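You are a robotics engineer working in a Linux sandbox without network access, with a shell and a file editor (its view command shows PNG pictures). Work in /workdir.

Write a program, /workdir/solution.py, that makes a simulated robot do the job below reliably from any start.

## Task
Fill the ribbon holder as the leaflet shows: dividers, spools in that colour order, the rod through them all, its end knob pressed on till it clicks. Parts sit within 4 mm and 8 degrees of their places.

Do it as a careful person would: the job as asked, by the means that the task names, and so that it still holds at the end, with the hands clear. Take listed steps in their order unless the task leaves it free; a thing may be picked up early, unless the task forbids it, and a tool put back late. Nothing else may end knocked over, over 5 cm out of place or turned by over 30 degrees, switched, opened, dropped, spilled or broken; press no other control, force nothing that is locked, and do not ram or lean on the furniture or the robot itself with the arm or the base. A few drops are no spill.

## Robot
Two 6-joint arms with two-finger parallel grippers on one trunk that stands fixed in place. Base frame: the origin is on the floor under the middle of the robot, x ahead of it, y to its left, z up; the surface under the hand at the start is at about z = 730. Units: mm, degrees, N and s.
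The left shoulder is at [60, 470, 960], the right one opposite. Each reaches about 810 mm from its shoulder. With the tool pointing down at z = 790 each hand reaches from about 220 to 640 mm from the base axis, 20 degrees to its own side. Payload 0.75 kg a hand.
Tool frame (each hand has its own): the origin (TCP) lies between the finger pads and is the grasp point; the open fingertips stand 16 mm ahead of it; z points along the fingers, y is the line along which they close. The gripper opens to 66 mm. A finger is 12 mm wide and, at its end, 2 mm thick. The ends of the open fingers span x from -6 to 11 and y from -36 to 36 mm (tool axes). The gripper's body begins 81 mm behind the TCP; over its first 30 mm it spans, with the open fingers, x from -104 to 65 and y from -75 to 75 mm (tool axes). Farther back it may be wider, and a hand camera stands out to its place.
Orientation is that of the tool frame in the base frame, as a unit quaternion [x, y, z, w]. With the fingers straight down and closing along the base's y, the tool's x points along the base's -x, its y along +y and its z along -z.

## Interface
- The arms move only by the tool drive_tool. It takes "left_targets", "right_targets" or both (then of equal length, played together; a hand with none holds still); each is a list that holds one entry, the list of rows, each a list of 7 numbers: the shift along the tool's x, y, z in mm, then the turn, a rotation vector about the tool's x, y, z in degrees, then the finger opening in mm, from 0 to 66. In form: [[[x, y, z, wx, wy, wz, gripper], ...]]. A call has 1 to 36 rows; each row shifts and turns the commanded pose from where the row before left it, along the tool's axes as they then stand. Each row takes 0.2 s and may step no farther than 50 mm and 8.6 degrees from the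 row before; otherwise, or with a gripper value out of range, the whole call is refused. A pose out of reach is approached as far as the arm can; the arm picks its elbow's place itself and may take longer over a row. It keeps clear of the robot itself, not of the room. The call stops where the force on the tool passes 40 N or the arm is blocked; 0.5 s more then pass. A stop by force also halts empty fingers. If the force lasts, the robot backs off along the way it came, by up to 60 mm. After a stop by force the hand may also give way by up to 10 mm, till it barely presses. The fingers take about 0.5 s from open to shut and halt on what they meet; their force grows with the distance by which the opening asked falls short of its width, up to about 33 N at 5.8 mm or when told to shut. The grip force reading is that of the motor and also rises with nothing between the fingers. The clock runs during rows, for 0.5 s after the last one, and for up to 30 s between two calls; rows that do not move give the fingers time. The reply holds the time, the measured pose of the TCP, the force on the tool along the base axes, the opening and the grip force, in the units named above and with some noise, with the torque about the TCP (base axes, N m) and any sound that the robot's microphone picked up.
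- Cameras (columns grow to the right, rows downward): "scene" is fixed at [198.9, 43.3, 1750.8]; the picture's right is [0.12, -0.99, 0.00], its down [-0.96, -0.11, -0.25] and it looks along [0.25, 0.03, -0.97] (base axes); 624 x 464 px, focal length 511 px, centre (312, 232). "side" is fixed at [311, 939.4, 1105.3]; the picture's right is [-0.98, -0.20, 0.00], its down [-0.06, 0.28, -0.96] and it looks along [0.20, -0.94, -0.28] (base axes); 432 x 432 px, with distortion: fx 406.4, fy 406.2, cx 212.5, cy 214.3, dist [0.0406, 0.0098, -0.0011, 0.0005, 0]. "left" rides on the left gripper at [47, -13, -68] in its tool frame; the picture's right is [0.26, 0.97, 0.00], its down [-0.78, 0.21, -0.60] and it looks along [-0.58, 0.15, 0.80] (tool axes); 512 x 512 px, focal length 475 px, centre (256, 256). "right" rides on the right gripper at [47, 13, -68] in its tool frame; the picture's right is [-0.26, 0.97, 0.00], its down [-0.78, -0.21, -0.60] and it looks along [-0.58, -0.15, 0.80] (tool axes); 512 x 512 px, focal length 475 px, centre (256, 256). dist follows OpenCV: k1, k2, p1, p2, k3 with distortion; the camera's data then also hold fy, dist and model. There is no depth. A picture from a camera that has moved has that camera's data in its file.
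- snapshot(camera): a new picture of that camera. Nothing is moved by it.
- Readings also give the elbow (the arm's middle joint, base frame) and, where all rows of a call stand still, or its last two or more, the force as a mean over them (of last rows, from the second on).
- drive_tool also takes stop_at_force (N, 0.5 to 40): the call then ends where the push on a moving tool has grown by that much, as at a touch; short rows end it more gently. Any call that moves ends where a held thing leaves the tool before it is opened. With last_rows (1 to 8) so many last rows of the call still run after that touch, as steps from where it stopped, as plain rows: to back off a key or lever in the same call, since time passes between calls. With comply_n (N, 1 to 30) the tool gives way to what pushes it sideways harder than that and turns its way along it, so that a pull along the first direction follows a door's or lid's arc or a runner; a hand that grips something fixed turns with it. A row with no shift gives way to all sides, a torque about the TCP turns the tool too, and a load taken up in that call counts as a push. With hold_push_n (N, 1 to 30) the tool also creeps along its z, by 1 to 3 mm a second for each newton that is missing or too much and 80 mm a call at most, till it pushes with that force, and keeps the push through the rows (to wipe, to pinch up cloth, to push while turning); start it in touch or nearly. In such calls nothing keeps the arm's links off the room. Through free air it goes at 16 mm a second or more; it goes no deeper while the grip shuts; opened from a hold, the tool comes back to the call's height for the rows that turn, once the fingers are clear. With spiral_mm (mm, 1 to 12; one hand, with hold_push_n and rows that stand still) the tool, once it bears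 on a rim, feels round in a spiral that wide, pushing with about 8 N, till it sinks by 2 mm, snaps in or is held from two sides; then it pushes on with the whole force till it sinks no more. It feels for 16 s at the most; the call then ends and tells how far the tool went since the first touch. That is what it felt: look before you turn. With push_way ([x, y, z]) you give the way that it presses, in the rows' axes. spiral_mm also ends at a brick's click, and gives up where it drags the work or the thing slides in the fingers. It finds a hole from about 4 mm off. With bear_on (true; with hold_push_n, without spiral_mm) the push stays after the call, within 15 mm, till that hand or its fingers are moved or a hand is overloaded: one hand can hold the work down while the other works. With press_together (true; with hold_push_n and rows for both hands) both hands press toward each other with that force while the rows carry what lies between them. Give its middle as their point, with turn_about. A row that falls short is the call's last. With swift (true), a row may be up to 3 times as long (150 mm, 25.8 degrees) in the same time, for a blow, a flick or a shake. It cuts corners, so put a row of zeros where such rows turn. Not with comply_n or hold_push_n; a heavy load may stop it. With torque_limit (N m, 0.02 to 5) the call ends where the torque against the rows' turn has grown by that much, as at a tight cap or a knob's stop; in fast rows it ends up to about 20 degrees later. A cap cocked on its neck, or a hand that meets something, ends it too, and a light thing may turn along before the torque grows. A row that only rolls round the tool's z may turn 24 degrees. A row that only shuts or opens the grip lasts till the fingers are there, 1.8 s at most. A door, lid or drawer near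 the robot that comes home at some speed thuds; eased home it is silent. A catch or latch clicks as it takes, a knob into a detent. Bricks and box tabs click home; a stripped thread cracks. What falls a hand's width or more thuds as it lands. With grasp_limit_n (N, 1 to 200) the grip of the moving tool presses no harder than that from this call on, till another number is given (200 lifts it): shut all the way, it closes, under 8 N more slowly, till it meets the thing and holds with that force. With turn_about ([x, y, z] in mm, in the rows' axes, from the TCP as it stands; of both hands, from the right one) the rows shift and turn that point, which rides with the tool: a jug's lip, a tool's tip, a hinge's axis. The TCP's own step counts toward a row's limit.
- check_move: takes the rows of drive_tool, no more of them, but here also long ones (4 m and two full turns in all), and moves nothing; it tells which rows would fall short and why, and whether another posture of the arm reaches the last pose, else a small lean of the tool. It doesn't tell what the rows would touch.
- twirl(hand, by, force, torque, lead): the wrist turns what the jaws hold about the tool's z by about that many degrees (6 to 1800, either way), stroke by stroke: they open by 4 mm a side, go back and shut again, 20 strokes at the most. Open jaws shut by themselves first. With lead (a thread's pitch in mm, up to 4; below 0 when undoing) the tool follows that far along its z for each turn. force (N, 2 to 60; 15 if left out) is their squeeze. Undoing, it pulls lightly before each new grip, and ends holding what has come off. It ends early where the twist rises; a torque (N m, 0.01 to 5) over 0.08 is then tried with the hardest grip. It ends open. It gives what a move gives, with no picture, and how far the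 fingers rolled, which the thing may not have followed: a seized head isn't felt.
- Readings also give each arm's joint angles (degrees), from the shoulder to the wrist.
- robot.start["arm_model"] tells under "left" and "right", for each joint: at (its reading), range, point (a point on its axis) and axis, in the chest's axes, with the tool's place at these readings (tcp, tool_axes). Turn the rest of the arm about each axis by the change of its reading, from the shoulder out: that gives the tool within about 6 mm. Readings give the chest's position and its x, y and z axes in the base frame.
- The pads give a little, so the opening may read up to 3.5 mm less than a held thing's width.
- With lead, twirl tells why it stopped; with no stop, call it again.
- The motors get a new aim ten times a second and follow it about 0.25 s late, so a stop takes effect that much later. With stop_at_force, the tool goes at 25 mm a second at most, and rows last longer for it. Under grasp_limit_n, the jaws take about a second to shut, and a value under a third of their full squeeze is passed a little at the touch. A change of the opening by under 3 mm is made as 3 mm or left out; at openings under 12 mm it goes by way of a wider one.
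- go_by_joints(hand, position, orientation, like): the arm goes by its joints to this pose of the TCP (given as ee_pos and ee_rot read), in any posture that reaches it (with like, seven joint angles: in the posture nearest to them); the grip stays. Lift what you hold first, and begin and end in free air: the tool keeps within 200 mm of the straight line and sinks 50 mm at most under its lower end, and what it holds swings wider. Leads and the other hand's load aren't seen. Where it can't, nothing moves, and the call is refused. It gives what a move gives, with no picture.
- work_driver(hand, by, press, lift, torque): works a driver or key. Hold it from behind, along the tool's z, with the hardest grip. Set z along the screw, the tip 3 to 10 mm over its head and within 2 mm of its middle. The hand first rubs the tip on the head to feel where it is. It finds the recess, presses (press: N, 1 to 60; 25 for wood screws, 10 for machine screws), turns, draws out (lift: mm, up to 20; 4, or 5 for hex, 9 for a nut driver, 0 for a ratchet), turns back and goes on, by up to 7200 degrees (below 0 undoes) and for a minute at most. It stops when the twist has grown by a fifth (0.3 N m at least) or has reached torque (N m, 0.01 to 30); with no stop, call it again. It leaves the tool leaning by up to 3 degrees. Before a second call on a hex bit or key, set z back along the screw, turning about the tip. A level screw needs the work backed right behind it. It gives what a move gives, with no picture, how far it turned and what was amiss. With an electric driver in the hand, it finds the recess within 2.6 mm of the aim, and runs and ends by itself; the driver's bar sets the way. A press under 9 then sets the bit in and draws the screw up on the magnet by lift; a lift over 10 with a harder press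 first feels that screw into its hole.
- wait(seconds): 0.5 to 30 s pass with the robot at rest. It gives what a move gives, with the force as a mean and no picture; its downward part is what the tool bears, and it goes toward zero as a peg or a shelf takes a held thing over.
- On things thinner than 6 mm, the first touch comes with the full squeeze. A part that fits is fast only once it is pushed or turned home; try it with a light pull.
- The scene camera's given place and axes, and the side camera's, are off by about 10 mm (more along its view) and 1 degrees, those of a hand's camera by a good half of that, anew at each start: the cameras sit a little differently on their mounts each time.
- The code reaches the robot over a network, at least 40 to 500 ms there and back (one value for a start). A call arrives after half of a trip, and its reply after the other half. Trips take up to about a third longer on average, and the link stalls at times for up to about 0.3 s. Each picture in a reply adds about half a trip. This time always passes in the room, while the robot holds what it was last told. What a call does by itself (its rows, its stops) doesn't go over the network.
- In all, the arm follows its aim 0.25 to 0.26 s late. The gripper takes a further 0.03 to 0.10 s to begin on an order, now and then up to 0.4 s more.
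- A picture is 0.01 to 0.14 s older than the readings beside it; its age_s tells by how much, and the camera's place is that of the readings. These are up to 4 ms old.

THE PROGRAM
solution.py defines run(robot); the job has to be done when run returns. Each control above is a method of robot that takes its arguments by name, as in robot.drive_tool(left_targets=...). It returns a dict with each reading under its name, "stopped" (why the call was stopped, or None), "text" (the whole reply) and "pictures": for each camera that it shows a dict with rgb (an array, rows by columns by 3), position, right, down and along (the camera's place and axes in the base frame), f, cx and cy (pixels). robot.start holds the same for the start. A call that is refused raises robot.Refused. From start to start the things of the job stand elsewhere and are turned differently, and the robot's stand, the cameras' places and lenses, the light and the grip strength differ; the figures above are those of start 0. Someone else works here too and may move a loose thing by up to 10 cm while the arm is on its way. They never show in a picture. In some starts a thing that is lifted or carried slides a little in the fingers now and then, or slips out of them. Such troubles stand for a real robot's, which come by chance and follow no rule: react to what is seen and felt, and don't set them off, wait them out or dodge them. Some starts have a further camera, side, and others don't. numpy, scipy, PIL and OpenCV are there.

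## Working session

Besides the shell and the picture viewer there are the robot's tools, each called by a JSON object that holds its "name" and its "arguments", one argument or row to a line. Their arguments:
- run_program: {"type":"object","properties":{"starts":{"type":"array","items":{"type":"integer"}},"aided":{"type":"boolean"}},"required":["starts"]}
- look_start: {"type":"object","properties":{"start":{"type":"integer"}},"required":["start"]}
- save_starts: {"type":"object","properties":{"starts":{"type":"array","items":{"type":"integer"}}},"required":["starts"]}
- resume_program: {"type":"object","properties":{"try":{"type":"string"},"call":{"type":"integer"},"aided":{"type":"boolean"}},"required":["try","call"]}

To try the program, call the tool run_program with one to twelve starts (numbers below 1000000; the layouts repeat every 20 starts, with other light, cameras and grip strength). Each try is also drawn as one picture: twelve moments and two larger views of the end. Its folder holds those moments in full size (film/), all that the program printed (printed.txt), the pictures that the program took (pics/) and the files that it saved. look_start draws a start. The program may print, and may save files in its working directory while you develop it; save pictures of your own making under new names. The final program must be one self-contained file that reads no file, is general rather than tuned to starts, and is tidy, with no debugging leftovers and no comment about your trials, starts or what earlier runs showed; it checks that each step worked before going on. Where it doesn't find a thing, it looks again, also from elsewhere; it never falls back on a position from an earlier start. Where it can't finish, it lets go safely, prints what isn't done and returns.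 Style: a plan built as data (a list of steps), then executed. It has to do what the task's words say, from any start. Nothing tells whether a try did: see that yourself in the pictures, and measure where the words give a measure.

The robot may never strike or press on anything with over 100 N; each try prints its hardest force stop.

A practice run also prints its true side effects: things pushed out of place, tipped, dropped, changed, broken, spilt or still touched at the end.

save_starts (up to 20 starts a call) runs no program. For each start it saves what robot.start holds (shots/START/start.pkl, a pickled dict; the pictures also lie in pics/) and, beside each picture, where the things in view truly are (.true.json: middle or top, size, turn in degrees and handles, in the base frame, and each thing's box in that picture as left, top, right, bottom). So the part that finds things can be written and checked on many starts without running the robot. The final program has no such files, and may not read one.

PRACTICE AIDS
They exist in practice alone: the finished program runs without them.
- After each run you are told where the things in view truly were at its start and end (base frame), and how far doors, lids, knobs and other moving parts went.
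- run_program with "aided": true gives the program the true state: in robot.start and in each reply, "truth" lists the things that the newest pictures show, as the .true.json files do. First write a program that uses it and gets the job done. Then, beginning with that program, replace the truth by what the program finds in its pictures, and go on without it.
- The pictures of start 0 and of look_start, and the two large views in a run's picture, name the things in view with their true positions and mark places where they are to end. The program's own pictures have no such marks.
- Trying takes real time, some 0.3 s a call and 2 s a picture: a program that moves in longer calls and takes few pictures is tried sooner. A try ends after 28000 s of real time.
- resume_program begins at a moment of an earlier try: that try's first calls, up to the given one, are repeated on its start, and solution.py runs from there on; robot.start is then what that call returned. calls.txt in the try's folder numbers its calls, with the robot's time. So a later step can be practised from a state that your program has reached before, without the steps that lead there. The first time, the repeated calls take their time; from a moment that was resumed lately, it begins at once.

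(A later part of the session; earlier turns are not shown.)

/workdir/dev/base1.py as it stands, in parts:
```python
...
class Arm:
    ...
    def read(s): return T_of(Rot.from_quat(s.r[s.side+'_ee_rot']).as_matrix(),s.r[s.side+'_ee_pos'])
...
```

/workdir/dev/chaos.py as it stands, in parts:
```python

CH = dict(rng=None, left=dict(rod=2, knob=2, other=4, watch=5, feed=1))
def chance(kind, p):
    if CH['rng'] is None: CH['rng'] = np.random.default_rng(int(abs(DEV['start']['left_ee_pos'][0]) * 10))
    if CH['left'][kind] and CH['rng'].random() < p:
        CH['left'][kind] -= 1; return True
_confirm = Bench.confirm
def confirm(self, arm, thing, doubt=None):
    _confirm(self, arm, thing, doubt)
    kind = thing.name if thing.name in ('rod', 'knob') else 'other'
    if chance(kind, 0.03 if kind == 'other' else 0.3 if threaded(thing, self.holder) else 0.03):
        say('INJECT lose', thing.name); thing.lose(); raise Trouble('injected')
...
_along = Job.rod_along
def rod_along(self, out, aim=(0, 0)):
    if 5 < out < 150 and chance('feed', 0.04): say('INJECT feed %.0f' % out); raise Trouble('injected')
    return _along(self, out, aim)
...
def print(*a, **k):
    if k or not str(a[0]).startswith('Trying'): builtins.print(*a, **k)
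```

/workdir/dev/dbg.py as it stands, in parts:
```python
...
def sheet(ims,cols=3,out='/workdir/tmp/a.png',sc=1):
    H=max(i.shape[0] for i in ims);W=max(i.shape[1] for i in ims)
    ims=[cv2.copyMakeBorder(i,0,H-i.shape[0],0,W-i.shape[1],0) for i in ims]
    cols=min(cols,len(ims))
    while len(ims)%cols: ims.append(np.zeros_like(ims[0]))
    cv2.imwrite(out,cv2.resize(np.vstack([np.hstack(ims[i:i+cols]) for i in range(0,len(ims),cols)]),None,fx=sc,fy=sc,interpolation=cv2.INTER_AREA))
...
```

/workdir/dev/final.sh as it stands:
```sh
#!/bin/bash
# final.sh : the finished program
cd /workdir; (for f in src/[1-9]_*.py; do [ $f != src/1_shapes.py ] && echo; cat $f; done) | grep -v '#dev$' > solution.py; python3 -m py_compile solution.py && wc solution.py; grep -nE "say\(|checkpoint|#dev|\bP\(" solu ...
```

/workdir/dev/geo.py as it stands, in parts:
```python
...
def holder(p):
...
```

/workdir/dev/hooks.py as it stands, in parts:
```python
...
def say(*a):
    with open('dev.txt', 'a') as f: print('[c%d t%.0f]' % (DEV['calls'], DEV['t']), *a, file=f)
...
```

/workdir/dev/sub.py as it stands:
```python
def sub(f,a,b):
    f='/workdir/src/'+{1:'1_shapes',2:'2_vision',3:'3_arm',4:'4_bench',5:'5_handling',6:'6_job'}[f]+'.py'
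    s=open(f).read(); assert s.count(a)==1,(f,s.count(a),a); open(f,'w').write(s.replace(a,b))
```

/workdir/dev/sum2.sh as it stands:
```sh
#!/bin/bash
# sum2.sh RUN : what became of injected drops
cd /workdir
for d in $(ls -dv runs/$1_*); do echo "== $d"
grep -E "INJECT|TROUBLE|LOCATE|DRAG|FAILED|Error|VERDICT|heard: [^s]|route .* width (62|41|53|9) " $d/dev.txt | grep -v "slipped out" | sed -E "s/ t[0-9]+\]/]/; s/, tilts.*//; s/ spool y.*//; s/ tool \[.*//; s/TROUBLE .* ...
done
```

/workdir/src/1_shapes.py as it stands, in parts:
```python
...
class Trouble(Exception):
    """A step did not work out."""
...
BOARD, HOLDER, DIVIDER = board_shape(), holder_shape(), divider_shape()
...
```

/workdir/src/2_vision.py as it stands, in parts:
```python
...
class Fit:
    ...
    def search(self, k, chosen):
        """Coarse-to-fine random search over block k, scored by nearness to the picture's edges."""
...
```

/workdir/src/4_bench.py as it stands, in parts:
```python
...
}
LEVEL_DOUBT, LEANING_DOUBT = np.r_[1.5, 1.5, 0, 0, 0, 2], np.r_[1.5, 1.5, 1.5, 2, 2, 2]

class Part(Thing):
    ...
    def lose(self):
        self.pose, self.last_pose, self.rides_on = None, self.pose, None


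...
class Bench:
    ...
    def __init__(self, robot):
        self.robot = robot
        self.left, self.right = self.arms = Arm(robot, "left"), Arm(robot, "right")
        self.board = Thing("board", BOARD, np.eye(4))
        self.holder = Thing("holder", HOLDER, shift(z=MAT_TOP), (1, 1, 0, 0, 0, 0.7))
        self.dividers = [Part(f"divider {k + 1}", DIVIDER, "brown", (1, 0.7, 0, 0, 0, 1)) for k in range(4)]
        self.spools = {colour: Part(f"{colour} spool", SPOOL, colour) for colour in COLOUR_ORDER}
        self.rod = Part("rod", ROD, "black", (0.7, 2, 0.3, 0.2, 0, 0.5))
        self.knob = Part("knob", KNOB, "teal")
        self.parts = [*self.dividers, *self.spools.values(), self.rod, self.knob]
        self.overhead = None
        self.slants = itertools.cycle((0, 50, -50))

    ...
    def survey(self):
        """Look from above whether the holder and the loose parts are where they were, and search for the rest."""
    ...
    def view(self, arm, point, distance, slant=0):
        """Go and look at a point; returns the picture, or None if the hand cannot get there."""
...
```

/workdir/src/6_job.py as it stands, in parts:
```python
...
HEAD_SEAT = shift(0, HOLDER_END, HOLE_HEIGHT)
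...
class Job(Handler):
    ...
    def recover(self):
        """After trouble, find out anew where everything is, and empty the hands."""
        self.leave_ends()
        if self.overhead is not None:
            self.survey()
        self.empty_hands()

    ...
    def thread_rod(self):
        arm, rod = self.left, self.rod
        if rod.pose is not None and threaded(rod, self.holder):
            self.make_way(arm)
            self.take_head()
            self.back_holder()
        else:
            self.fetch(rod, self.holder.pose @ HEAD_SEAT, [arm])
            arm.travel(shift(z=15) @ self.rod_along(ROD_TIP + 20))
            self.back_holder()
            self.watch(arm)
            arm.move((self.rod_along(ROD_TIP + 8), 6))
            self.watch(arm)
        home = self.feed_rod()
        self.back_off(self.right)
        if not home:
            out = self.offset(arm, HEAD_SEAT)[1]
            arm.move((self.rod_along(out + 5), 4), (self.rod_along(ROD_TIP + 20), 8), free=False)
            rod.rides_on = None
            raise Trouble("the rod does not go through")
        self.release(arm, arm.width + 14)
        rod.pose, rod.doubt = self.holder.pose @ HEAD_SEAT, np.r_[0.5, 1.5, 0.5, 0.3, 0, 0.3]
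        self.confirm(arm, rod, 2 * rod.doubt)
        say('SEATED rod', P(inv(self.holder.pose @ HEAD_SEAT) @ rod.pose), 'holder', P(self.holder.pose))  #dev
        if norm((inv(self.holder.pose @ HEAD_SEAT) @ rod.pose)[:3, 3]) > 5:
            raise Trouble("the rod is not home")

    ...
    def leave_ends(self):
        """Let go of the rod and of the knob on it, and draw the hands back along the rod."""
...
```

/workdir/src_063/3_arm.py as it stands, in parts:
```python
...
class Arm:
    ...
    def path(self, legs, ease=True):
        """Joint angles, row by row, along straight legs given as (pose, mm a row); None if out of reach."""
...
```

```bash
cd /workdir; dev/sum2.sh 064 1500 | sed -E 's/T injected;//g; s/\[c[0-9]+\] TROUBLE [a-z0-9 ]* injected;//g'
```

```text
== runs/064_start260
[c215] INJECT watch left divider 4;[c337] INJECT lose orange spool;[c342] L orange spool [176.2 -23.4 16. 45.1 -33.3 -87.4] 118 0.59 1.5;[c344] L orange spool [198.8 77.4 14.4 23.7 -32. -97. ] 116 0.55 1.5;[c346] L orange spool [-3.8 30.3 36.6 -1.3 0. -0.1] 0 0.00 1.5;[c349] L orange spool [-3.5 31.6 35.2 0. 0. 0.8] 121 0.98 1.5;[c487] INJECT feed 141;[c501] T rod is not where it was expected;[c508] L rod [ -1.1 227.6 11.3 -5.3 -5.8 1.5] 104 0.89 1.5;[c511] INJECT lose rod;[c517] L rod [ -1.7 227.2 12.8 -4.4 -5.6 2.8] 102 0.80 1.5;[c610] INJECT lose rod;[c621] L rod [ 1. 84.6 35.1 -4.4 0.1 -4.9] 13 1.00 1.5;[c624] L rod [ 1.7 83.1 34.2 -0.1 0. -1.5] 26 0.61 1.5;[c627] L rod [ 1. 82.6 34.7 0.3 0. -2.1] 0 0.00 1.5;[c630] L rod [ 1. 82.6 34.7 0.3 0. -2.1] 0 0.00 1.5;[c633] L rod [ 1. 82.6 34.7 0.3 0. -2.1] 0 0.00 1.5;[c635] L rod [-249. -14.5 2. 2.8 0. 1.1] 94 0.70 0.0;[c640] L rod [-334.3 -373. 9.5 -3.2 -9.3 112.1] 0 0.00 1.5;[c643] L rod [-351.3 -349.1 8.3 3.8 -8.7 167.7] 0 0.00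 1.5;[c649] L rod [ 1. 82.6 34.7 0.3 0. -2.1] 0 0.00 1.5;[c655] L rod [ 1. 82.6 34.7 0.3 0. -2.1] 0 0.00 1.5;[c658] L rod [146.6 -46.3 20.3 8.3 13. 157. ] 64 0.51 1.5;[c665] L rod [ 1. 84.7 35. -4.1 0.1 -3. ] 12 1.00 1.5;

== runs/064_start261
[c494] INJECT feed 124;[c508] T rod is not where it was expected;[c514] L rod [ 8.4 205.6 12. -10.9 -0.7 -2.3] 104 0.86 1.5;[c519] INJECT lose rod;[c525] L rod [ 8.4 208.3 10.5 -10.6 -2.3 -1.7] 137 0.90 1.5;[c530] INJECT lose rod;[c537] L rod [ 8.2 204.4 11.3 -6. 4. 0.3] 95 0.86 1.5;[c627] INJECT lose knob;[c632] L knob [-179. -177.8 -0. 0. 0. 120. ] 51 0.80 0.0;[c699] VERDICT div 0.6 spool 3.4;

== runs/064_start263
[c201] INJECT lose orange spool;[c206] L orange spool [-110.4 -303.5 27. 0. 0. -0.2] 139 0.93 0.0;[c276] INJECT watch right green spool;[c461] INJECT feed 7;[c487] INJECT watch right None;[c502] INJECT lose rod;[c509] L rod [ 3.1 76.8 34.3 -3.8 -1.2 -3.9] 14 1.00 1.5;[c512] L rod [ 2.8 75.2 33.4 7.4 -1.3 -1.5] 18 0.83 1.5;[c514] L rod [ 2.8 75.7 34.9 1.4 -1.2 -0.4] 0 0.00 1.5;[c517] L rod [ 2.8 75.7 34.9 1.4 -1.2 -0.4] 0 0.00 1.5;[c521] L rod [ 2.8 75.7 34.9 1.4 -1.2 -0.4] 0 0.00 1.5;[c524] L rod [ 2.8 75.7 34.9 1.4 -1.2 -0.4] 0 0.00 1.5;[c527] L rod [-246.3 -29.4 2. 2.8 0. 0.7] 102 0.67 0.0;[c530] L rod [ 2.8 75.7 34.9 1.4 -1.2 -0.4] 0 0.00 1.5;[c534] L rod [ 2.8 75.7 34.9 1.4 -1.2 -0.4] 0 0.00 1.5;[c537] L rod [ 2.8 75.7 34.9 1.4 -1.2 -0.4] 0 0.00 1.5;[c547] L rod [-22.5 -3.3 29.9 -5.8 -14. 119.8] 9 0.78 1.5;[c550] L rod [ -44.4 -15.6 31.4 4.8 9. -176.4] 96 0.61 1.5;[c553] L rod [-42.7 9.3 30.3 -6.9 -0.7 -4.9] 73 0.58 1.5;[c556] L rod [ 3. 76.3 35.3 2.6 -1.3 1.8] 32 0.66 1.5;[c563] L rod [ 287.6 -109.5 19.9 10. 1. 4.1] 80 0.65 1.5;[c566] L rod [286.2 -98.1 2. 2.6 -1.3 -51.5] 103 0.55 0.0;[c574] L rod [ 2.8 75.7 34.9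 1.4 -1.2 -0.4] 0 0.00 1.5;[c577] L rod [ 2.8 75.7 34.9 1.4 -1.2 -0.4] 0 0.00

== runs/064_start264
[c171] INJECT lose divider 3;[c176] L divider 3 [ -0.5 -14.7 9.7 -0.6 0.5 0.3] 95 0.75 1.5;[c507] INJECT feed 56;[c523] T rod is not where it was expected;[c529] L rod [ -0.3 139.8 28.2 -3.3 -5.1 1.5] 80 0.87 1.5;[c571] INJECT lose rod;[c583] L rod [ 2.5 71.9 34.6 -0.8 -0. 2.1] 26 0.64 1.5;[c586] L rod [ 5.8 72.8 31.1 -11.3 1.7 -8.3] 28 0.66 1.5;[c588] L rod [ 1.3 72.3 35.4 -1.5 -0. -0.9] 16 0.89 1.5;[c591] L rod [-25. -1.1 21.8 -9.3 -25.7 90.8] 20 1.00 1.5;[c593] L rod [ 2.1 71.8 35.2 0. -0. 0.2] 0 0.00 1.5;[c596] L rod [ 2.1 71.8 35.2 0. -0. 0.2] 0 0.00 1.5;[c598] L rod [ 2.1 71.8 35.2 0. -0. 0.2] 0 0.00 1.5;[c600] L rod [ 2.1 71.8 35.2 0. -0. 0.2] 0 0.00 1.5;[c602] L rod [ 2.1 71.8 35.2 0. -0. 0.2] 0 0.00 1.5;[c605] L rod [ 2.1 71.8 35.2 0. -0. 0.2] 0 0.00 1.5;[c617] L rod [187. -64.7 2. 2.8 0.3 11.5] 105 0.67 0.0;[c623] L rod [ 8.9 45.8 11. 2.8 0.3 13.7] 0 0.00 0.0;[c626] L rod [ 3.6 73. 33. -10.4 0.5 -6.2] 31 0.63 1.5;[c628] L rod [149.2 127.4 31.6 16.1 0.6 17. ] 81 0.56 1.5;[c636] L rod [ 2.1 71.8 35.2 0. -0. 0.2] 0 0.00 1.5;[c639] L rod [ 2.1 71.8 35.2 0. -0. 0.2] 0 0.00 1.5;[c641] L rod [ 2.1 71.8 35.2 0. -0. 0.2] 0 0.00 1.5;[c641] T rod was not found;[c646] L rod [ 2. 73.5 34.3 -3.4 -0. -2.9] 13 1.00 1.5;[c649] L rod [ 13. 62.4 19.6 -37. 13.3 -25.3] 21 0.81 1.5;[c651] L rod [-27.9 0.2 28.2 -3.9 -

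== runs/064_start265
[c463] INJECT watch left rod;[c507] INJECT watch left rod;[c559] INJECT feed 136;[c573] T rod is not where it was expected;[c579] L rod [ -3.6 231.1 11.2 -9.7 -0.4 -1.7] 81 0.78 1.5;[c584] INJECT lose rod;[c590] L rod [ -3.6 232.1 10.2 -8.5 -2.2 -0.2] 127 0.92 1.5;[c595] INJECT lose rod;[c602] L rod [ -4.1 229.9 11.3 -5.4 -2.1 1.2] 102 0.90 1.5;[c717] VERDICT div 0.9 spool 3.5;

== runs/064_start266
[c163] INJECT watch left divider 3;[c240] INJECT watch left red spool;[c367] INJECT watch left yellow spool;[c387] INJECT lose yellow spool;[c392] L yellow spool [-177.9 -76.7 27. 0. 0. -0.4] 106 0.96 0.0;[c538] INJECT feed 122;[c552] T rod is not where it was expected;[c558] L rod [ 1.7 206.5 13.5 -9.8 -0.4 -1. ] 139 0.89 1.5;[c569] INJECT lose rod;[c576] L rod [ 1.8 207.3 12.8 -7.2 -0.3 0.3] 95 0.87 1.5;[c579] INJECT lose rod;[c585] L rod [ 4.5 206. 10.6 -6.7 0.4 1.1] 90 0.90 1.5;[c705] INJECT lose knob;[c716] L knob [ -4.1 -72.5 35.6 66.8 -71. 66.6] 0 0.00 1.5;[c721] L knob [ -3.9 -71.2 35.2 66.6 70.6 -74. ] 30 0.79 1.5;[c739] INJECT watch left None;[c772] VERDICT div 1.2 spool 2.4;

== runs/064_start270
[c146] INJECT lose orange spool;[c151] L orange spool [-109.9 -303.7 27. 0. 0. 0.2] 166 0.96 0.0;[c330] INJECT feed 104;[c344] T rod is not where it was expected;[c350] L rod [ 3.1 185.7 11.3 -11.6 6.2 -2. ] 92 0.84 1.5;[c355] INJECT lose rod;[c362] L rod [ 3. 183.1 11. -8.3 -5. 0.2] 85 0.90 1.5;[c367] INJECT lose rod;[c373] L rod [ 3.7 183.9 12. -9.1 5.8 0.1] 105 0.75 1.5;[c536] VERDICT div 0.7 spool 2.8;

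== runs/064_start272
[c52] INJECT lose divider 1;[c58] L divider 1 [-175.1 -197.7 -0. -0. -0. -90.1] 142 0.90 0.0;[c66] INJECT lose divider 1;[c73] L divider 1 [-175. -197.2 -0. 0. 0. -89.9] 106 0.93 0.0;[c217] INJECT lose divider 4;[c222] L divider 4 [ 40. -310. -0. 0. 0. -0.1] 122 0.70 0.0;[c291] L red spool [ 1.1 59.9 95.4 0.3 -0.1 -0.1] 0 0.00 1.5;[c294] L red spool [ 2.4 57.2 35.6 0.2 0.5 -179.8] 191 0.97 1.5;[c525] INJECT watch right None;[c613] INJECT lose rod;[c624] L rod [ 10. 67.5 18.6 -37. 14.4 -26.1] 30 0.66 1.5;[c627] L rod [ 1.3 78.1 34.2 9. -0.1 6.6] 32 0.68 1.5;[c630] L rod [ 0.6 76.1 35.3 0. -0. 0.4] 0 0.00 1.5;[c634] L rod [ 0.6 76.1 35.3 0. -0. 0.4] 0 0.00 1.5;[c636] L rod [ 0.6 76.1 35.3 0. -0. 0.4] 0 0.00 1.5;[c638] L rod [ 0.6 76.1 35.3 0. -0. 0.4] 0 0.00 1.5;[c642] L rod [ 0.6 76.1 35.3 0. -0. 0.4] 0 0.00 1.5;[c645] L rod [ 0.6 76.1 35.3 0. -0. 0.4] 0 0.00 1.5;[c652] L rod [-253.5 -214.8 2. 0. 4.4 178.8] 87 0.56 0.0;[c655] L rod [-248.2 -231.7 2. 0. 4.4 179.2] 97 0.54 0.0;[c659] L rod [ 0.6 76.1 35.3 0. -0. 0.4] 0 0.00 1.5;[c662] L rod [ 0.6 76.1 35.3 0. -0. 0.4] 0 0.00 1.5;[c668] L rod [ 0.6 76.1 35.3 0. -0. 0.4] 0 0.00 1.5;[c671] L rod [271. -87.7 14.1 -40. 17.2 -82.2] 33 0.54 1.5;[c676] L rod
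```

```bash
cd /workdir; python3 - <<'EOF'
exec(open('dev/sub.py').read())
sub(6,'''        self.leave_ends()
        if self.overhead is not None:
            self.survey()
''','''        rod = self.rod
        if rod.pose is None and rod.last_pose is not None and at_seat(rod.last_pose, self.holder.pose @ HEAD_SEAT):
            # So far in, the rod cannot fall out; it is looked for again when its head is taken.
            rod.pose, rod.rides_on, rod.doubt = rod.last_pose, self.holder.name, np.r_[0.7, 4, 0.7, 0.5, 0, 0.5]
        self.leave_ends()
        if self.overhead is not None:
            self.survey()
''')
sub(6,'''at_seat(rod.last_pose, self.holder.pose @ HEAD_SEAT):''','''self.rod_gap(rod.last_pose) < 25:''')
sub(6,'''        if norm((inv(self.holder.pose @ HEAD_SEAT) @ rod.pose)[:3, 3]) > 5:
''','''        if self.rod_gap(rod.pose) > 5:
''')
sub(6,'''    def rod_along(self, out, aim=(0, 0)):
''','''    def rod_gap(self, pose):
        """How far from home the rod is at this pose."""
        return norm((inv(self.holder.pose @ HEAD_SEAT) @ pose)[:3, 3])

    def rod_along(self, out, aim=(0, 0)):
''')
EOF
python3 - <<'EOF'
import re,glob,numpy as np
# natural margins of the confirming looks at rod and knob in the holder
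rod=[];knob=[];div=[];sp=[]
for f in glob.glob('/workdir/runs/062_*/dev.txt')+glob.glob('/workdir/runs/058_*/dev.txt')+glob.glob('/workdir/runs/064_*/dev.txt'):
    L=open(f).read().split('\n')
    for i,l in enumerate(L):
        m=re.search(r'SEATED (rod|knob|divider \d|\w+ spool)',l)
        if m:
            k=m[1].replace('divider ','d').replace(' spool','')
            x=re.search(r' %s:(\d+)/([\d.]+)'%k,L[i-1])
            if x: (rod if k=='rod' else knob if k=='knob' else div if k[1].isdigit() else sp).append((float(x[2]),int(x[1])))
for n,a in (('rod',rod),('knob',knob),('div',div),('spool',sp)): print(n,len(a),sorted(a)[:8],'seen',sorted(s for _,s in a)[:5])
EOF
```

```text
rod 29 [(0.56, 69), (0.6, 82), (0.61, 74), (0.62, 69), (0.63, 85), (0.64, 61), (0.65, 67), (0.65, 69)] seen [61, 63, 63, 64, 65]
knob 28 [(0.81, 57), (0.85, 55), (0.85, 60), (0.86, 58), (0.9, 68), (0.91, 57), (0.91, 58), (0.92, 48)] seen [41, 42, 45, 48, 51]
div 127 [(0.54, 77), (0.54, 79), (0.56, 78), (0.57, 78), (0.58, 77), (0.58, 77), (0.58, 102), (0.59, 78)] seen [56, 61, 61, 63, 64]
spool 225 [(0.74, 149), (0.8, 148), (0.81, 156), (0.82, 157), (0.83, 155), (0.83, 156), (0.83, 159), (0.84, 150)] seen [123, 124, 127, 127, 128]
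```

```bash
cd /workdir; python3 - <<'EOF'
import re,glob,numpy as np,cv2,sys
sys.path.insert(0,'/workdir/dev');from dbg import sheet
out=[];allv={}
for f in glob.glob('/workdir/runs/06[24]_*/dev.txt')+glob.glob('/workdir/runs/05[3-8]_*/dev.txt'):
    L=open(f).read().split('\n')
    for i,l in enumerate(L):
        m=re.search(r'SEATED (rod|divider \d)',l)
        if m:
            k=m[1].replace('divider ','d')
            x=re.search(r' %s:(\d+)/([\d.]+)'%k,L[i-1])
            if x: out.append((float(x[2]),k,f[:-7]+'v%03d.jpg'%int(re.match(r'\[c(\d+)',l)[1])));allv.setdefault(k,[]).append(float(x[2]))
for k,v in sorted(allv.items()): print(k,len(v),np.percentile(v,[0,5,25,50,90]).round(2))
out.sort()
sel=[o for o in out if o[1]!='rod'][:4]+[o for o in out if o[1]=='rod'][:2]
print(sel)
ims=[cv2.imread(o[2]) for o in sel]
ims=[cv2.resize(im[106:406,106:406],None,fx=1.6,fy=1.6,interpolation=cv2.INTER_CUBIC) for im in ims]
sheet(ims,3,sc=1)
EOF
```

```text
d1 32 [0.54 0.58 0.67 0.75 0.84]
d2 33 [0.54 0.64 0.73 0.79 0.85]
d3 31 [0.56 0.6  0.72 0.81 0.89]
d4 32 [0.61 0.7  0.8  0.84 0.9 ]
rod 29 [0.56 0.6  0.65 0.71 0.75]
[(0.54, 'd1', '/workdir/runs/062_start222/v067.jpg'), (0.54, 'd2', '/workdir/runs/058_start200/v116.jpg'), (0.56, 'd3', '/workdir/runs/058_start200/v165.jpg'), (0.57, 'd1', '/workdir/runs/058_start200/v068.jpg'), (0.56, 'rod', '/workdir/runs/058_start211/v505.jpg'), (0.6, 'rod', '/workdir/runs/064_start261/v588.jpg')]
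```

View /workdir/tmp/a.png

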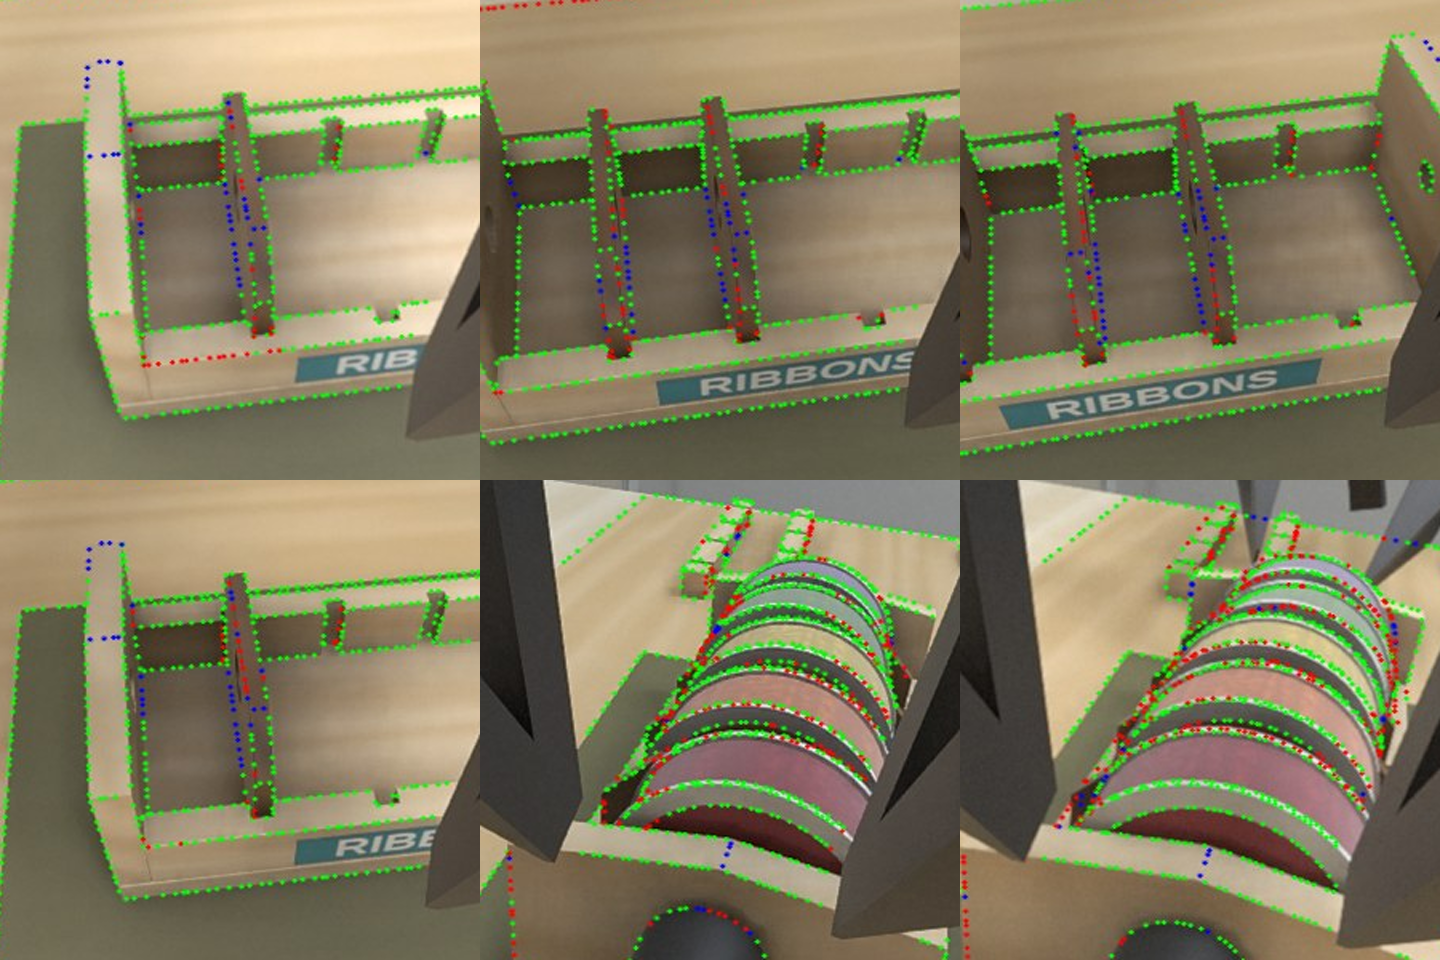

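```bash
cd /workdir; grep -n "confirm(" src/*.py | cut -c1-150; python3 - <<'EOF'
import re,glob,numpy as np
allv={}
for f in glob.glob('/workdir/runs/06[24]_*/dev.txt')+glob.glob('/workdir/runs/05[3-8]_*/dev.txt'):
    L=open(f).read().split('\n');cur=None
    for i,l in enumerate(L):
        m=re.search(r'route (rod|knob|divider \d|\w+ spool)',l)
        if m: cur=m[1].replace('divider ','d').replace(' spool','');kind=re.sub(r'\d','',m[1].split()[-1] if 'spool' in m[1] else m[1])
        if ' gap ' in l and cur=='knob': cur='rod';kind='head'
        elif ('  miss' in l or '  stands' in l) and cur:
            for j,tag in ((i-1,'stands' if 'stands' in l else 'miss'),(i-2,'first')):
                x=re.search(r' %s:(\d+)/([\d.]+)'%cur,L[j])
                if x and '  look' in L[j]: allv.setdefault((kind,tag),[]).append((float(x[2]),int(x[1])))
for k,v in sorted(allv.items()): v=np.array(v);print(k,len(v),np.percentile(v[:,0],[0,2,10,50]).round(2),'seen',np.percentile(v[:,1],[0,5,50]))
EOF
```

```text
src/4_bench.py:354:    def confirm(self, arm, thing, doubt=None):
src/5_handling.py:229:        self.confirm(arm, part, 2 * part.doubt)
src/5_handling.py:234:                self.confirm(arm, part)
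src/5_handling.py:317:        self.confirm(arm, part, 2 * part.doubt)
src/6_job.py:67:        self.confirm(arm, part, (0.7, 0.4, 2, 0.5, 2, 0.5) if part.shape is DIVIDER else (2, 2, 2, 0.5, 0, 2))
src/6_job.py:220:        self.confirm(arm, rod, 2 * rod.doubt)
src/6_job.py:297:        self.confirm(arm, part, (0.7, 3, 0.7, 1, 0, 1))
('divider ', 'first') 236 [0.58 0.73 0.78 0.85] seen [ 40.    85.75 117.  ]
('divider ', 'miss') 309 [0.71 0.8  0.83 0.9 ] seen [ 97. 124. 150.]
('divider ', 'stands') 103 [0.56 0.63 0.71 0.83] seen [ 46.   76.5 118. ]
('head', 'first') 28 [0.62 0.62 0.62 0.67] seen [60.  61.  63.5]
('head', 'miss') 41 [0.61 0.62 0.63 0.67] seen [76. 80. 90.]
('head', 'stands') 1 [0.79 0.79 0.79 0.79] seen [12. 12. 12.]
('knob', 'first') 38 [0.69 0.76 0.83 0.96] seen [41.  43.7 54. ]
('knob', 'miss') 63 [0.79 0.8  0.83 0.93] seen [63.  64.3 80. ]
('rod', 'first') 49 [0.64 0.67 0.73 0.79] seen [ 63.  101.4 139. ]
('rod', 'miss') 77 [0.69 0.72 0.74 0.78] seen [ 89.  108.8 132. ]
('rod', 'stands') 9 [0.7  0.71 0.74 0.78] seen [130.  130.4 134. ]
('spool', 'first') 212 [0.8  0.83 0.87 0.96] seen [ 76.  91. 143.]
('spool', 'miss') 258 [0.78 0.84 0.88 0.94] seen [163.  184.4 227. ]
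('spool', 'stands') 52 [0.66 0.66 0.85 0.94] seen [108.   114.55 138.  ]
```

```bash
cd /workdir; python3 - <<'EOF'
exec(open('dev/sub.py').read())
s=open('src/4_bench.py').read()
i=s.index('    def confirm(self, arm, thing')
s=s[:i]+'''    def confirm(self, arm, part, doubt=None, slants=()):
        """Make sure that a part is where it is thought to be: from here or, failing that, from these slants."""
        for slant in (None, *slants):
            if slant is not None:
                say('SLANT', part.name, slant, part.seen, part.support)  #dev
                self.view(arm, part.pose[:3, 3] + (0, 0, 10), 150, slant)
            self.look(arm, [part], doubt)
            if part.seen >= 15 and part.support >= 0.5:
                return
        part.lose()
        raise Trouble(f"the {part.name} is not where it was expected")
'''
open('src/4_bench.py','w').write(s)
sub(4,'''LEVEL_DOUBT, LEANING_DOUBT =''','''SLANTS = (50, -50)  # bearings from which to look again
LEVEL_DOUBT, LEANING_DOUBT =''')
sub(4,"itertools.cycle((0, 50, -50))","itertools.cycle((0, *SLANTS))")
sub(5,'''        self.confirm(arm, part, 2 * part.doubt)
        say('  stands\'''','''        self.confirm(arm, part, 2 * part.doubt, SLANTS)
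        say('  stands\'''')
sub(6,'''        self.confirm(arm, part, (0.7, 0.4, 2, 0.5, 2, 0.5) if part.shape is DIVIDER else (2, 2, 2, 0.5, 0, 2))
''','''        self.confirm(arm, part, (0.7, 0.4, 2, 0.5, 2, 0.5) if part.shape is DIVIDER else (2, 2, 2, 0.5, 0, 2), SLANTS)
''')
sub(6,"self.confirm(arm, rod, 2 * rod.doubt)","self.confirm(arm, rod, 2 * rod.doubt, SLANTS)")
EOF
cat > tmp/patch.py <<'EOF'
import re
s=open('/workdir/dev/chaos.py').read()
s=s.replace('''def confirm(self, arm, thing, doubt=None):
    _confirm(self, arm, thing, doubt)
''','''def confirm(self, arm, thing, doubt=None, slants=()):
    if slants and chance('slant', 0.15 if thing is not self.rod else 0.5):
        n = [1 + int(CH['rng'].random() < 0.4)]; _l = self.look
        def look(arm, focus=(), doubt=None):
            p = _l(arm, focus, doubt)
            if focus and n[0]: n[0] -= 1; say('INJECT blind', thing.name, thing.seen, thing.support); thing.support = 0
            elif focus: say('INJECT sees', thing.name, thing.seen, '%.2f' % thing.support)
            return p
        self.look = look
        try: return _confirm(self, arm, thing, doubt, slants)
        finally: del self.look
    _confirm(self, arm, thing, doubt, slants)
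''').replace("watch=5, feed=1","watch=3, feed=0, slant=6").replace("other=4","other=2")
open('/workdir/dev/chaos.py','w').write(s)
EOF
python3 tmp/patch.py; dev/final.sh; dev/b.sh dev/full.py dev/chaos.py
```

```text
 1947 11312 94377 solution.py
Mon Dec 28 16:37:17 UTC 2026
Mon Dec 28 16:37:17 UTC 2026
```

{"name": "run_program", "arguments": {
  "starts": [280,281,283,284,285,286,290,292],
  "aided": true
}}

```text
start 280: the program ran to its end; ended at 1699 s after 904 calls; force stops 0; side effects: none; picture: runs/065_start280/film.png
truly, at the start (base frame, mm): ribbon spool middle [380.0, -25.0, 765.0], turned 0.0 degrees; ribbon spool middle [380.0, -181.0, 765.0], turned 0.0 degrees; ribbon spool middle [380.0, -129.0, 765.0], turned 0.0 degrees; ribbon spool middle [380.0, 27.0, 765.0], turned 0.0 degrees; ribbon spool middle [380.0, -77.0, 765.0], turned 0.0 degrees; divider middle [530.0, -68.0, 759.0], turned -90.0 degrees; divider middle [530.0, -108.0, 759.0], turned -90.0 degrees; divider middle [530.0, -148.0, 759.0], turned -90.0 degrees; divider middle [530.0, -188.0, 759.0], turned -90.0 degrees; spool rod middle [360.0, 324.0, 757.0], turned -179.0 degrees; end knob middle [346.0, 133.0, 748.0], turned 8.0 degrees; ribbon holder middle [490.0, 122.0, 767.0], turned -90.0 degrees; ribbon work board middle [450.0, 122.0, 744.0], turned -90.0 degrees
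truly, at the end (base frame, mm): ribbon spool middle [491.0, 176.0, 775.0], turned 177.0 degrees; ribbon spool middle [493.0, 149.0, 775.0], turned -6.0 degrees; ribbon spool middle [489.0, 120.0, 775.0], turned -1.0 degrees; ribbon spool middle [490.0, 94.0, 775.0], turned 0.0 degrees; ribbon spool middle [489.0, 66.0, 775.0], turned -180.0 degrees; divider middle [492.0, 163.0, 769.0], turned -91.0 degrees; divider middle [492.0, 135.0, 769.0], turned -91.0 degrees; divider middle [491.0, 107.0, 769.0], turned -91.0 degrees; divider middle [490.0, 79.0, 769.0], turned -91.0 degrees; spool rod middle [491.0, 125.0, 774.0], turned -165.0 degrees; end knob middle [490.0, 36.0, 774.0], turned 179.0 degrees; leaf pane middle [446.0, 608.0, 739.0], turned 0.0 degrees; leaf pane middle [443.0, 692.0, 739.0], turned -94.0 degrees; leaf pane middle [551.0, 597.0, 739.0], turned 144.0 degrees; leaf pane middle [544.0, 674.0, 739.0], turned 38.0 degrees
Not done: press the knob on till it clicks; check that the spools are still centred.

start 281: the program ran to its end; ended at 1145 s after 739 calls; force stops 0; side effects: none; picture: runs/065_start281/film.png
truly, at the start (base frame, mm): ribbon spool middle [330.0, 25.0, 765.0], turned 0.0 degrees; ribbon spool middle [330.0, -131.0, 765.0], turned 0.0 degrees; ribbon spool middle [330.0, -79.0, 765.0], turned 0.0 degrees; ribbon spool middle [330.0, 77.0, 765.0], turned 0.0 degrees; ribbon spool middle [330.0, -27.0, 765.0], turned 0.0 degrees; divider middle [480.0, -18.0, 759.0], turned -90.0 degrees; divider middle [480.0, -58.0, 759.0], turned -90.0 degrees; divider middle [480.0, -98.0, 759.0], turned -90.0 degrees; divider middle [480.0, -138.0, 759.0], turned -90.0 degrees; spool rod middle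 [310.0, 374.0, 757.0], turned -179.0 degrees; end knob middle [325.0, 231.0, 748.0], turned 84.0 degrees; ribbon holder middle [440.0, 172.0, 767.0], turned -90.0 degrees; ribbon work board middle [400.0, 172.0, 744.0], turned -90.0 degrees; ribbon holder leaflet middle [722.0, 95.0, 863.0], turned -88.0 degrees
truly, at the end (base frame, mm): ribbon spool middle [440.0, 223.0, 775.0], turned 0.0 degrees; ribbon spool middle [439.0, 196.0, 775.0], turned -1.0 degrees; ribbon spool middle [441.0, 167.0, 775.0], turned 179.0 degrees; ribbon spool middle [440.0, 139.0, 775.0], turned -1.0 degrees; ribbon spool middle [439.0, 110.0, 775.0], turned -177.0 degrees; divider middle [439.0, 209.0, 769.0], turned -90.0 degrees; divider middle [438.0, 182.0, 769.0], turned -90.0 degrees; divider middle [438.0, 154.0, 769.0], turned -90.0 degrees; divider middle [438.0, 125.0, 769.0], turned 90.0 degrees; spool rod middle [439.0, 171.0, 774.0], turned -164.0 degrees; end knob middle [439.0, 82.0, 774.0], turned -180.0 degrees; leaf pane middle [396.0, 658.0, 739.0], turned 0.0 degrees; leaf pane middle [394.0, 742.0, 739.0], turned -94.0 degrees; leaf pane middle [502.0, 646.0, 739.0], turned 144.0 degrees; leaf pane middle [495.0, 724.0, 739.0], turned 38.0 degrees; ribbon work board middle [400.0, 172.0, 744.0], turned -90.0 degrees
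The ribbon holder is filled.

start 283: the program ran to its end; ended at 1230 s after 698 calls; force stops 0; side effects: none; picture: runs/065_start283/film.png
truly, at the start (base frame, mm): ribbon spool middle [330.0, -125.0, 765.0], turned 0.0 degrees; ribbon spool middle [330.0, -281.0, 765.0], turned 0.0 degrees; ribbon spool middle [330.0, -229.0, 765.0], turned 0.0 degrees; ribbon spool middle [330.0, -73.0, 765.0], turned 0.0 degrees; ribbon spool middle [330.0, -177.0, 765.0], turned 0.0 degrees; divider middle [480.0, -168.0, 759.0], turned -90.0 degrees; divider middle [480.0, -208.0, 759.0], turned -90.0 degrees; divider middle [480.0, -248.0, 759.0], turned -90.0 degrees; divider middle [480.0, -288.0, 759.0], turned -90.0 degrees; spool rod middle [310.0, 224.0, 757.0], turned -179.0 degrees; end knob middle [354.0, -19.0, 748.0], turned -73.0 degrees; ribbon holder middle [440.0, 22.0, 767.0], turned -90.0 degrees; ribbon work board middle [400.0, 22.0, 744.0], turned -90.0 degrees; ribbon holder leaflet middle [738.0, 3.0, 863.0], turned -103.0 degrees
truly, at the end (base frame, mm): ribbon spool middle [442.0, 78.0, 775.0], turned -8.0 degrees; ribbon spool middle [439.0, 49.0, 775.0], turned 0.0 degrees; ribbon spool middle [441.0, 22.0, 775.0], turned -2.0 degrees; ribbon spool middle [436.0, -6.0, 775.0], turned -2.0 degrees; ribbon spool middle [434.0, -36.0, 775.0], turned -3.0 degrees; divider middle [442.0, 63.0, 769.0], turned -93.0 degrees; divider middle [440.0, 35.0, 769.0], turned -93.0 degrees; divider middle [439.0, 8.0, 769.0], turned -93.0 degrees; divider middle [437.0, -21.0, 769.0], turned -93.0 degrees; spool rod middle [439.0, 24.0, 774.0], turned -167.0 degrees; end knob middle [435.0, -65.0, 774.0], turned 177.0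 degrees; leaf pane middle [396.0, 508.0, 739.0], turned 0.0 degrees; leaf pane middle [394.0, 592.0, 739.0], turned -94.0 degrees; leaf pane middle [502.0, 496.0, 739.0], turned 144.0 degrees; leaf pane middle [495.0, 574.0, 739.0], turned 38.0 degrees; leaf frame middle [510.0, 758.0, 736.0], turned -90.0 degrees
The ribbon holder is filled.

start 284: the program ran to its end; ended at 1310 s after 790 calls; force stops 0; side effects: none; picture: runs/065_start284/film.png
truly, at the start (base frame, mm): ribbon spool middle [430.0, -25.0, 765.0], turned 0.0 degrees; ribbon spool middle [430.0, -181.0, 765.0], turned 0.0 degrees; ribbon spool middle [430.0, -129.0, 765.0], turned 0.0 degrees; ribbon spool middle [430.0, 27.0, 765.0], turned 0.0 degrees; ribbon spool middle [430.0, -77.0, 765.0], turned 0.0 degrees; divider middle [580.0, -68.0, 759.0], turned -90.0 degrees; divider middle [580.0, -108.0, 759.0], turned -90.0 degrees; divider middle [580.0, -148.0, 759.0], turned -90.0 degrees; divider middle [580.0, -188.0, 759.0], turned -90.0 degrees; spool rod middle [410.0, 324.0, 757.0], turned -179.0 degrees; end knob middle [432.0, 172.0, 748.0], turned -152.0 degrees; ribbon work board middle [500.0, 122.0, 744.0], turned -90.0 degrees; ribbon holder middle [540.0, 122.0, 767.0], turned -90.0 degrees
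truly, at the end (base frame, mm): ribbon spool middle [541.0, 179.0, 775.0], turned 176.0 degrees; ribbon spool middle [542.0, 153.0, 775.0], turned -3.0 degrees; ribbon spool middle [539.0, 124.0, 775.0], turned -4.0 degrees; ribbon spool middle [537.0, 96.0, 775.0], turned -2.0 degrees; ribbon spool middle [534.0, 68.0, 775.0], turned 177.0 degrees; divider middle [543.0, 165.0, 769.0], turned -93.0 degrees; divider middle [541.0, 138.0, 769.0], turned -93.0 degrees; divider middle [539.0, 110.0, 769.0], turned -93.0 degrees; divider middle [537.0, 82.0, 769.0], turned -93.0 degrees; spool rod middle [540.0, 127.0, 774.0], turned 177.0 degrees; end knob middle [536.0, 38.0, 774.0], turned -3.0 degrees; leaf pane middle [496.0, 608.0, 739.0], turned 0.0 degrees; leaf pane middle [494.0, 692.0, 739.0], turned -94.0 degrees; leaf pane middle [602.0, 596.0, 739.0], turned 144.0 degrees; leaf pane middle [595.0, 674.0, 739.0], turned 38.0 degrees
The ribbon holder is filled.

start 285: the program ran to its end; ended at 1225 s after 677 calls; force stops 0; side effects: none; picture: runs/065_start285/film.png
truly, at the start (base frame, mm): ribbon spool middle [330.0, -25.0, 765.0], turned 0.0 degrees; ribbon spool middle [330.0, -181.0, 765.0], turned 0.0 degrees; ribbon spool middle [330.0, -129.0, 765.0], turned 0.0 degrees; ribbon spool middle [330.0, 27.0, 765.0], turned 0.0 degrees; ribbon spool middle [330.0, -77.0, 765.0], turned 0.0 degrees; divider middle [480.0, -68.0, 759.0], turned -90.0 degrees; divider middle [480.0, -108.0, 759.0], turned -90.0 degrees; divider middle [480.0, -148.0, 759.0], turned -90.0 degrees; divider middle [480.0, -188.0, 759.0], turned -90.0 degrees; spool rod middle [310.0, 324.0, 757.0], turned -179.0 degrees; end knob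 middle [384.0, 14.0, 749.0], turned 179.0 degrees; ribbon holder middle [440.0, 122.0, 767.0], turned -90.0 degrees; ribbon work board middle [400.0, 122.0, 744.0], turned -90.0 degrees; ribbon holder leaflet middle [705.0, 7.0, 863.0], turned -93.0 degrees
truly, at the end (base frame, mm): ribbon spool middle [442.0, 178.0, 775.0], turned 179.0 degrees; ribbon spool middle [443.0, 151.0, 775.0], turned -1.0 degrees; ribbon spool middle [442.0, 121.0, 775.0], turned -2.0 degrees; ribbon spool middle [441.0, 95.0, 775.0], turned -2.0 degrees; ribbon spool middle [439.0, 67.0, 775.0], turned 178.0 degrees; divider middle [444.0, 164.0, 769.0], turned -91.0 degrees; divider middle [444.0, 136.0, 769.0], turned 89.0 degrees; divider middle [443.0, 108.0, 769.0], turned 88.0 degrees; divider middle [442.0, 80.0, 769.0], turned 88.0 degrees; spool rod middle [443.0, 126.0, 774.0], turned -166.0 degrees; end knob middle [440.0, 37.0, 774.0], turned -2.0 degrees; leaf pane middle [396.0, 608.0, 739.0], turned 0.0 degrees; leaf pane middle [502.0, 596.0, 739.0], turned 144.0 degrees; leaf pane middle [495.0, 674.0, 739.0], turned 38.0 degrees; leaf pane middle [621.0, 612.0, 740.0], turned 86.0 degrees
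The ribbon holder is filled.

start 286: the program ran to its end; ended at 2669 s after 1303 calls; force stops 0; side effects: none; picture: runs/065_start286/film.png
truly, at the start (base frame, mm): ribbon spool middle [380.0, -75.0, 765.0], turned 0.0 degrees; ribbon spool middle [380.0, -231.0, 765.0], turned 0.0 degrees; ribbon spool middle [380.0, -179.0, 765.0], turned 0.0 degrees; ribbon spool middle [380.0, -23.0, 765.0], turned 0.0 degrees; ribbon spool middle [380.0, -127.0, 765.0], turned 0.0 degrees; divider middle [530.0, -118.0, 759.0], turned -90.0 degrees; divider middle [530.0, -158.0, 759.0], turned -90.0 degrees; divider middle [530.0, -198.0, 759.0], turned -90.0 degrees; divider middle [530.0, -238.0, 759.0], turned -90.0 degrees; spool rod middle [360.0, 274.0, 757.0], turned -179.0 degrees; end knob middle [350.0, 47.0, 748.0], turned 52.0 degrees; ribbon holder middle [490.0, 72.0, 767.0], turned -90.0 degrees; ribbon work board middle [450.0, 72.0, 744.0], turned -90.0 degrees
truly, at the end (base frame, mm): ribbon spool middle [503.0, 188.0, 775.0], turned -172.0 degrees; ribbon spool middle [507.0, 161.0, 775.0], turned 9.0 degrees; ribbon spool middle [512.0, 131.0, 775.0], turned 7.0 degrees; ribbon spool middle [516.0, 105.0, 775.0], turned -171.0 degrees; ribbon spool middle [520.0, 74.0, 775.0], turned 8.0 degrees; divider middle [503.0, 174.0, 769.0], turned -82.0 degrees; divider middle [508.0, 146.0, 769.0], turned -82.0 degrees; divider middle [512.0, 118.0, 769.0], turned -82.0 degrees; divider middle [516.0, 91.0, 769.0], turned -82.0 degrees; spool rod middle [509.0, 136.0, 774.0], turned -154.0 degrees; end knob middle [523.0, 47.0, 774.0], turned -171.0 degrees; leaf pane middle [446.0, 558.0, 739.0], turned 0.0 degrees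; leaf pane middle [444.0, 642.0, 739.0], turned -94.0 degrees; leaf pane middle [552.0, 546.0, 739.0], turned 144.0 degrees; leaf pane middle [545.0, 624.0, 739.0], turned 38.0 degrees
Not done: press the knob on till it clicks; check that the spools are still centred.

start 290: the program ran to its end; ended at 850 s after 502 calls; force stops 0; side effects: none; picture: runs/065_start290/film.png
truly, at the start (base frame, mm): ribbon spool middle [330.0, -175.0, 765.0], turned 0.0 degrees; ribbon spool middle [330.0, -331.0, 765.0], turned 0.0 degrees; ribbon spool middle [330.0, -279.0, 765.0], turned 0.0 degrees; ribbon spool middle [330.0, -123.0, 765.0], turned 0.0 degrees; ribbon spool middle [330.0, -227.0, 765.0], turned 0.0 degrees; divider middle [480.0, -218.0, 759.0], turned -90.0 degrees; divider middle [480.0, -258.0, 759.0], turned -90.0 degrees; divider middle [480.0, -298.0, 759.0], turned -90.0 degrees; divider middle [480.0, -338.0, 759.0], turned -90.0 degrees; spool rod middle [310.0, 174.0, 757.0], turned -179.0 degrees; end knob middle [348.0, -66.0, 748.0], turned 163.0 degrees; ribbon holder middle [440.0, -28.0, 767.0], turned -90.0 degrees; ribbon work board middle [400.0, -28.0, 744.0], turned -90.0 degrees; ribbon holder leaflet middle [717.0, 8.0, 863.0], turned -86.0 degrees
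truly, at the end (base frame, mm): ribbon spool middle [449.0, 30.0, 775.0], turned -3.0 degrees; ribbon spool middle [449.0, 2.0, 775.0], turned -2.0 degrees; ribbon spool middle [445.0, -25.0, 775.0], turned 0.0 degrees; ribbon spool middle [444.0, -54.0, 775.0], turned -3.0 degrees; ribbon spool middle [443.0, -81.0, 775.0], turned -5.0 degrees; divider middle [448.0, 17.0, 769.0], turned -92.0 degrees; divider middle [447.0, -11.0, 769.0], turned -91.0 degrees; divider middle [447.0, -39.0, 769.0], turned -91.0 degrees; divider middle [446.0, -67.0, 769.0], turned -91.0 degrees; spool rod middle [447.0, -21.0, 774.0], turned -165.0 degrees; end knob middle [445.0, -111.0, 774.0], turned 179.0 degrees; leaf pane middle [396.0, 458.0, 739.0], turned 0.0 degrees; leaf pane middle [394.0, 542.0, 739.0], turned -94.0 degrees; leaf pane middle [495.0, 524.0, 739.0], turned 38.0 degrees; leaf pane middle [502.0, 446.0, 739.0], turned 144.0 degrees; leaf frame middle [510.0, 708.0, 736.0], turned -90.0 degrees
The ribbon holder is filled.

start 292: the program ran to its end; ended at 1587 s after 759 calls; force stops 0; side effects: none; picture: runs/065_start292/film.png
truly, at the start (base frame, mm): ribbon spool middle [380.0, 25.0, 765.0], turned 0.0 degrees; ribbon spool middle [380.0, -131.0, 765.0], turned 0.0 degrees; ribbon spool middle [380.0, -79.0, 765.0], turned 0.0 degrees; ribbon spool middle [380.0, 77.0, 765.0], turned 0.0 degrees; ribbon spool middle [380.0, -27.0, 765.0], turned 0.0 degrees; divider middle [530.0, -18.0, 759.0], turned -90.0 degrees; divider middle [530.0, -58.0, 759.0], turned -90.0 degrees; divider middle [530.0, -98.0, 759.0], turned -90.0 degrees; divider middle [530.0, -138.0, 759.0], turned -90.0 degrees; spool rod middle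 [360.0, 374.0, 757.0], turned -179.0 degrees; end knob middle [402.0, 276.0, 748.0], turned -127.0 degrees; ribbon holder middle [490.0, 172.0, 767.0], turned -90.0 degrees; ribbon work board middle [450.0, 172.0, 744.0], turned -90.0 degrees
truly, at the end (base frame, mm): ribbon spool middle [495.0, 227.0, 775.0], turned -179.0 degrees; ribbon spool middle [493.0, 197.0, 775.0], turned 1.0 degrees; ribbon spool middle [496.0, 171.0, 775.0], turned -179.0 degrees; ribbon spool middle [494.0, 143.0, 775.0], turned 0.0 degrees; ribbon spool middle [493.0, 115.0, 775.0], turned 177.0 degrees; divider middle [495.0, 212.0, 769.0], turned 91.0 degrees; divider middle [495.0, 185.0, 769.0], turned 90.0 degrees; divider middle [496.0, 157.0, 769.0], turned 90.0 degrees; divider middle [496.0, 129.0, 769.0], turned 90.0 degrees; spool rod middle [494.0, 173.0, 774.0], turned -164.0 degrees; end knob middle [495.0, 84.0, 774.0], turned 0.0 degrees; leaf pane middle [446.0, 658.0, 739.0], turned 0.0 degrees; leaf pane middle [444.0, 742.0, 739.0], turned -94.0 degrees; leaf pane middle [552.0, 646.0, 739.0], turned 144.0 degrees; leaf pane middle [545.0, 724.0, 739.0], turned 38.0 degrees; ribbon work board middle [450.0, 172.0, 744.0], turned -90.0 degrees
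The ribbon holder is filled.
```

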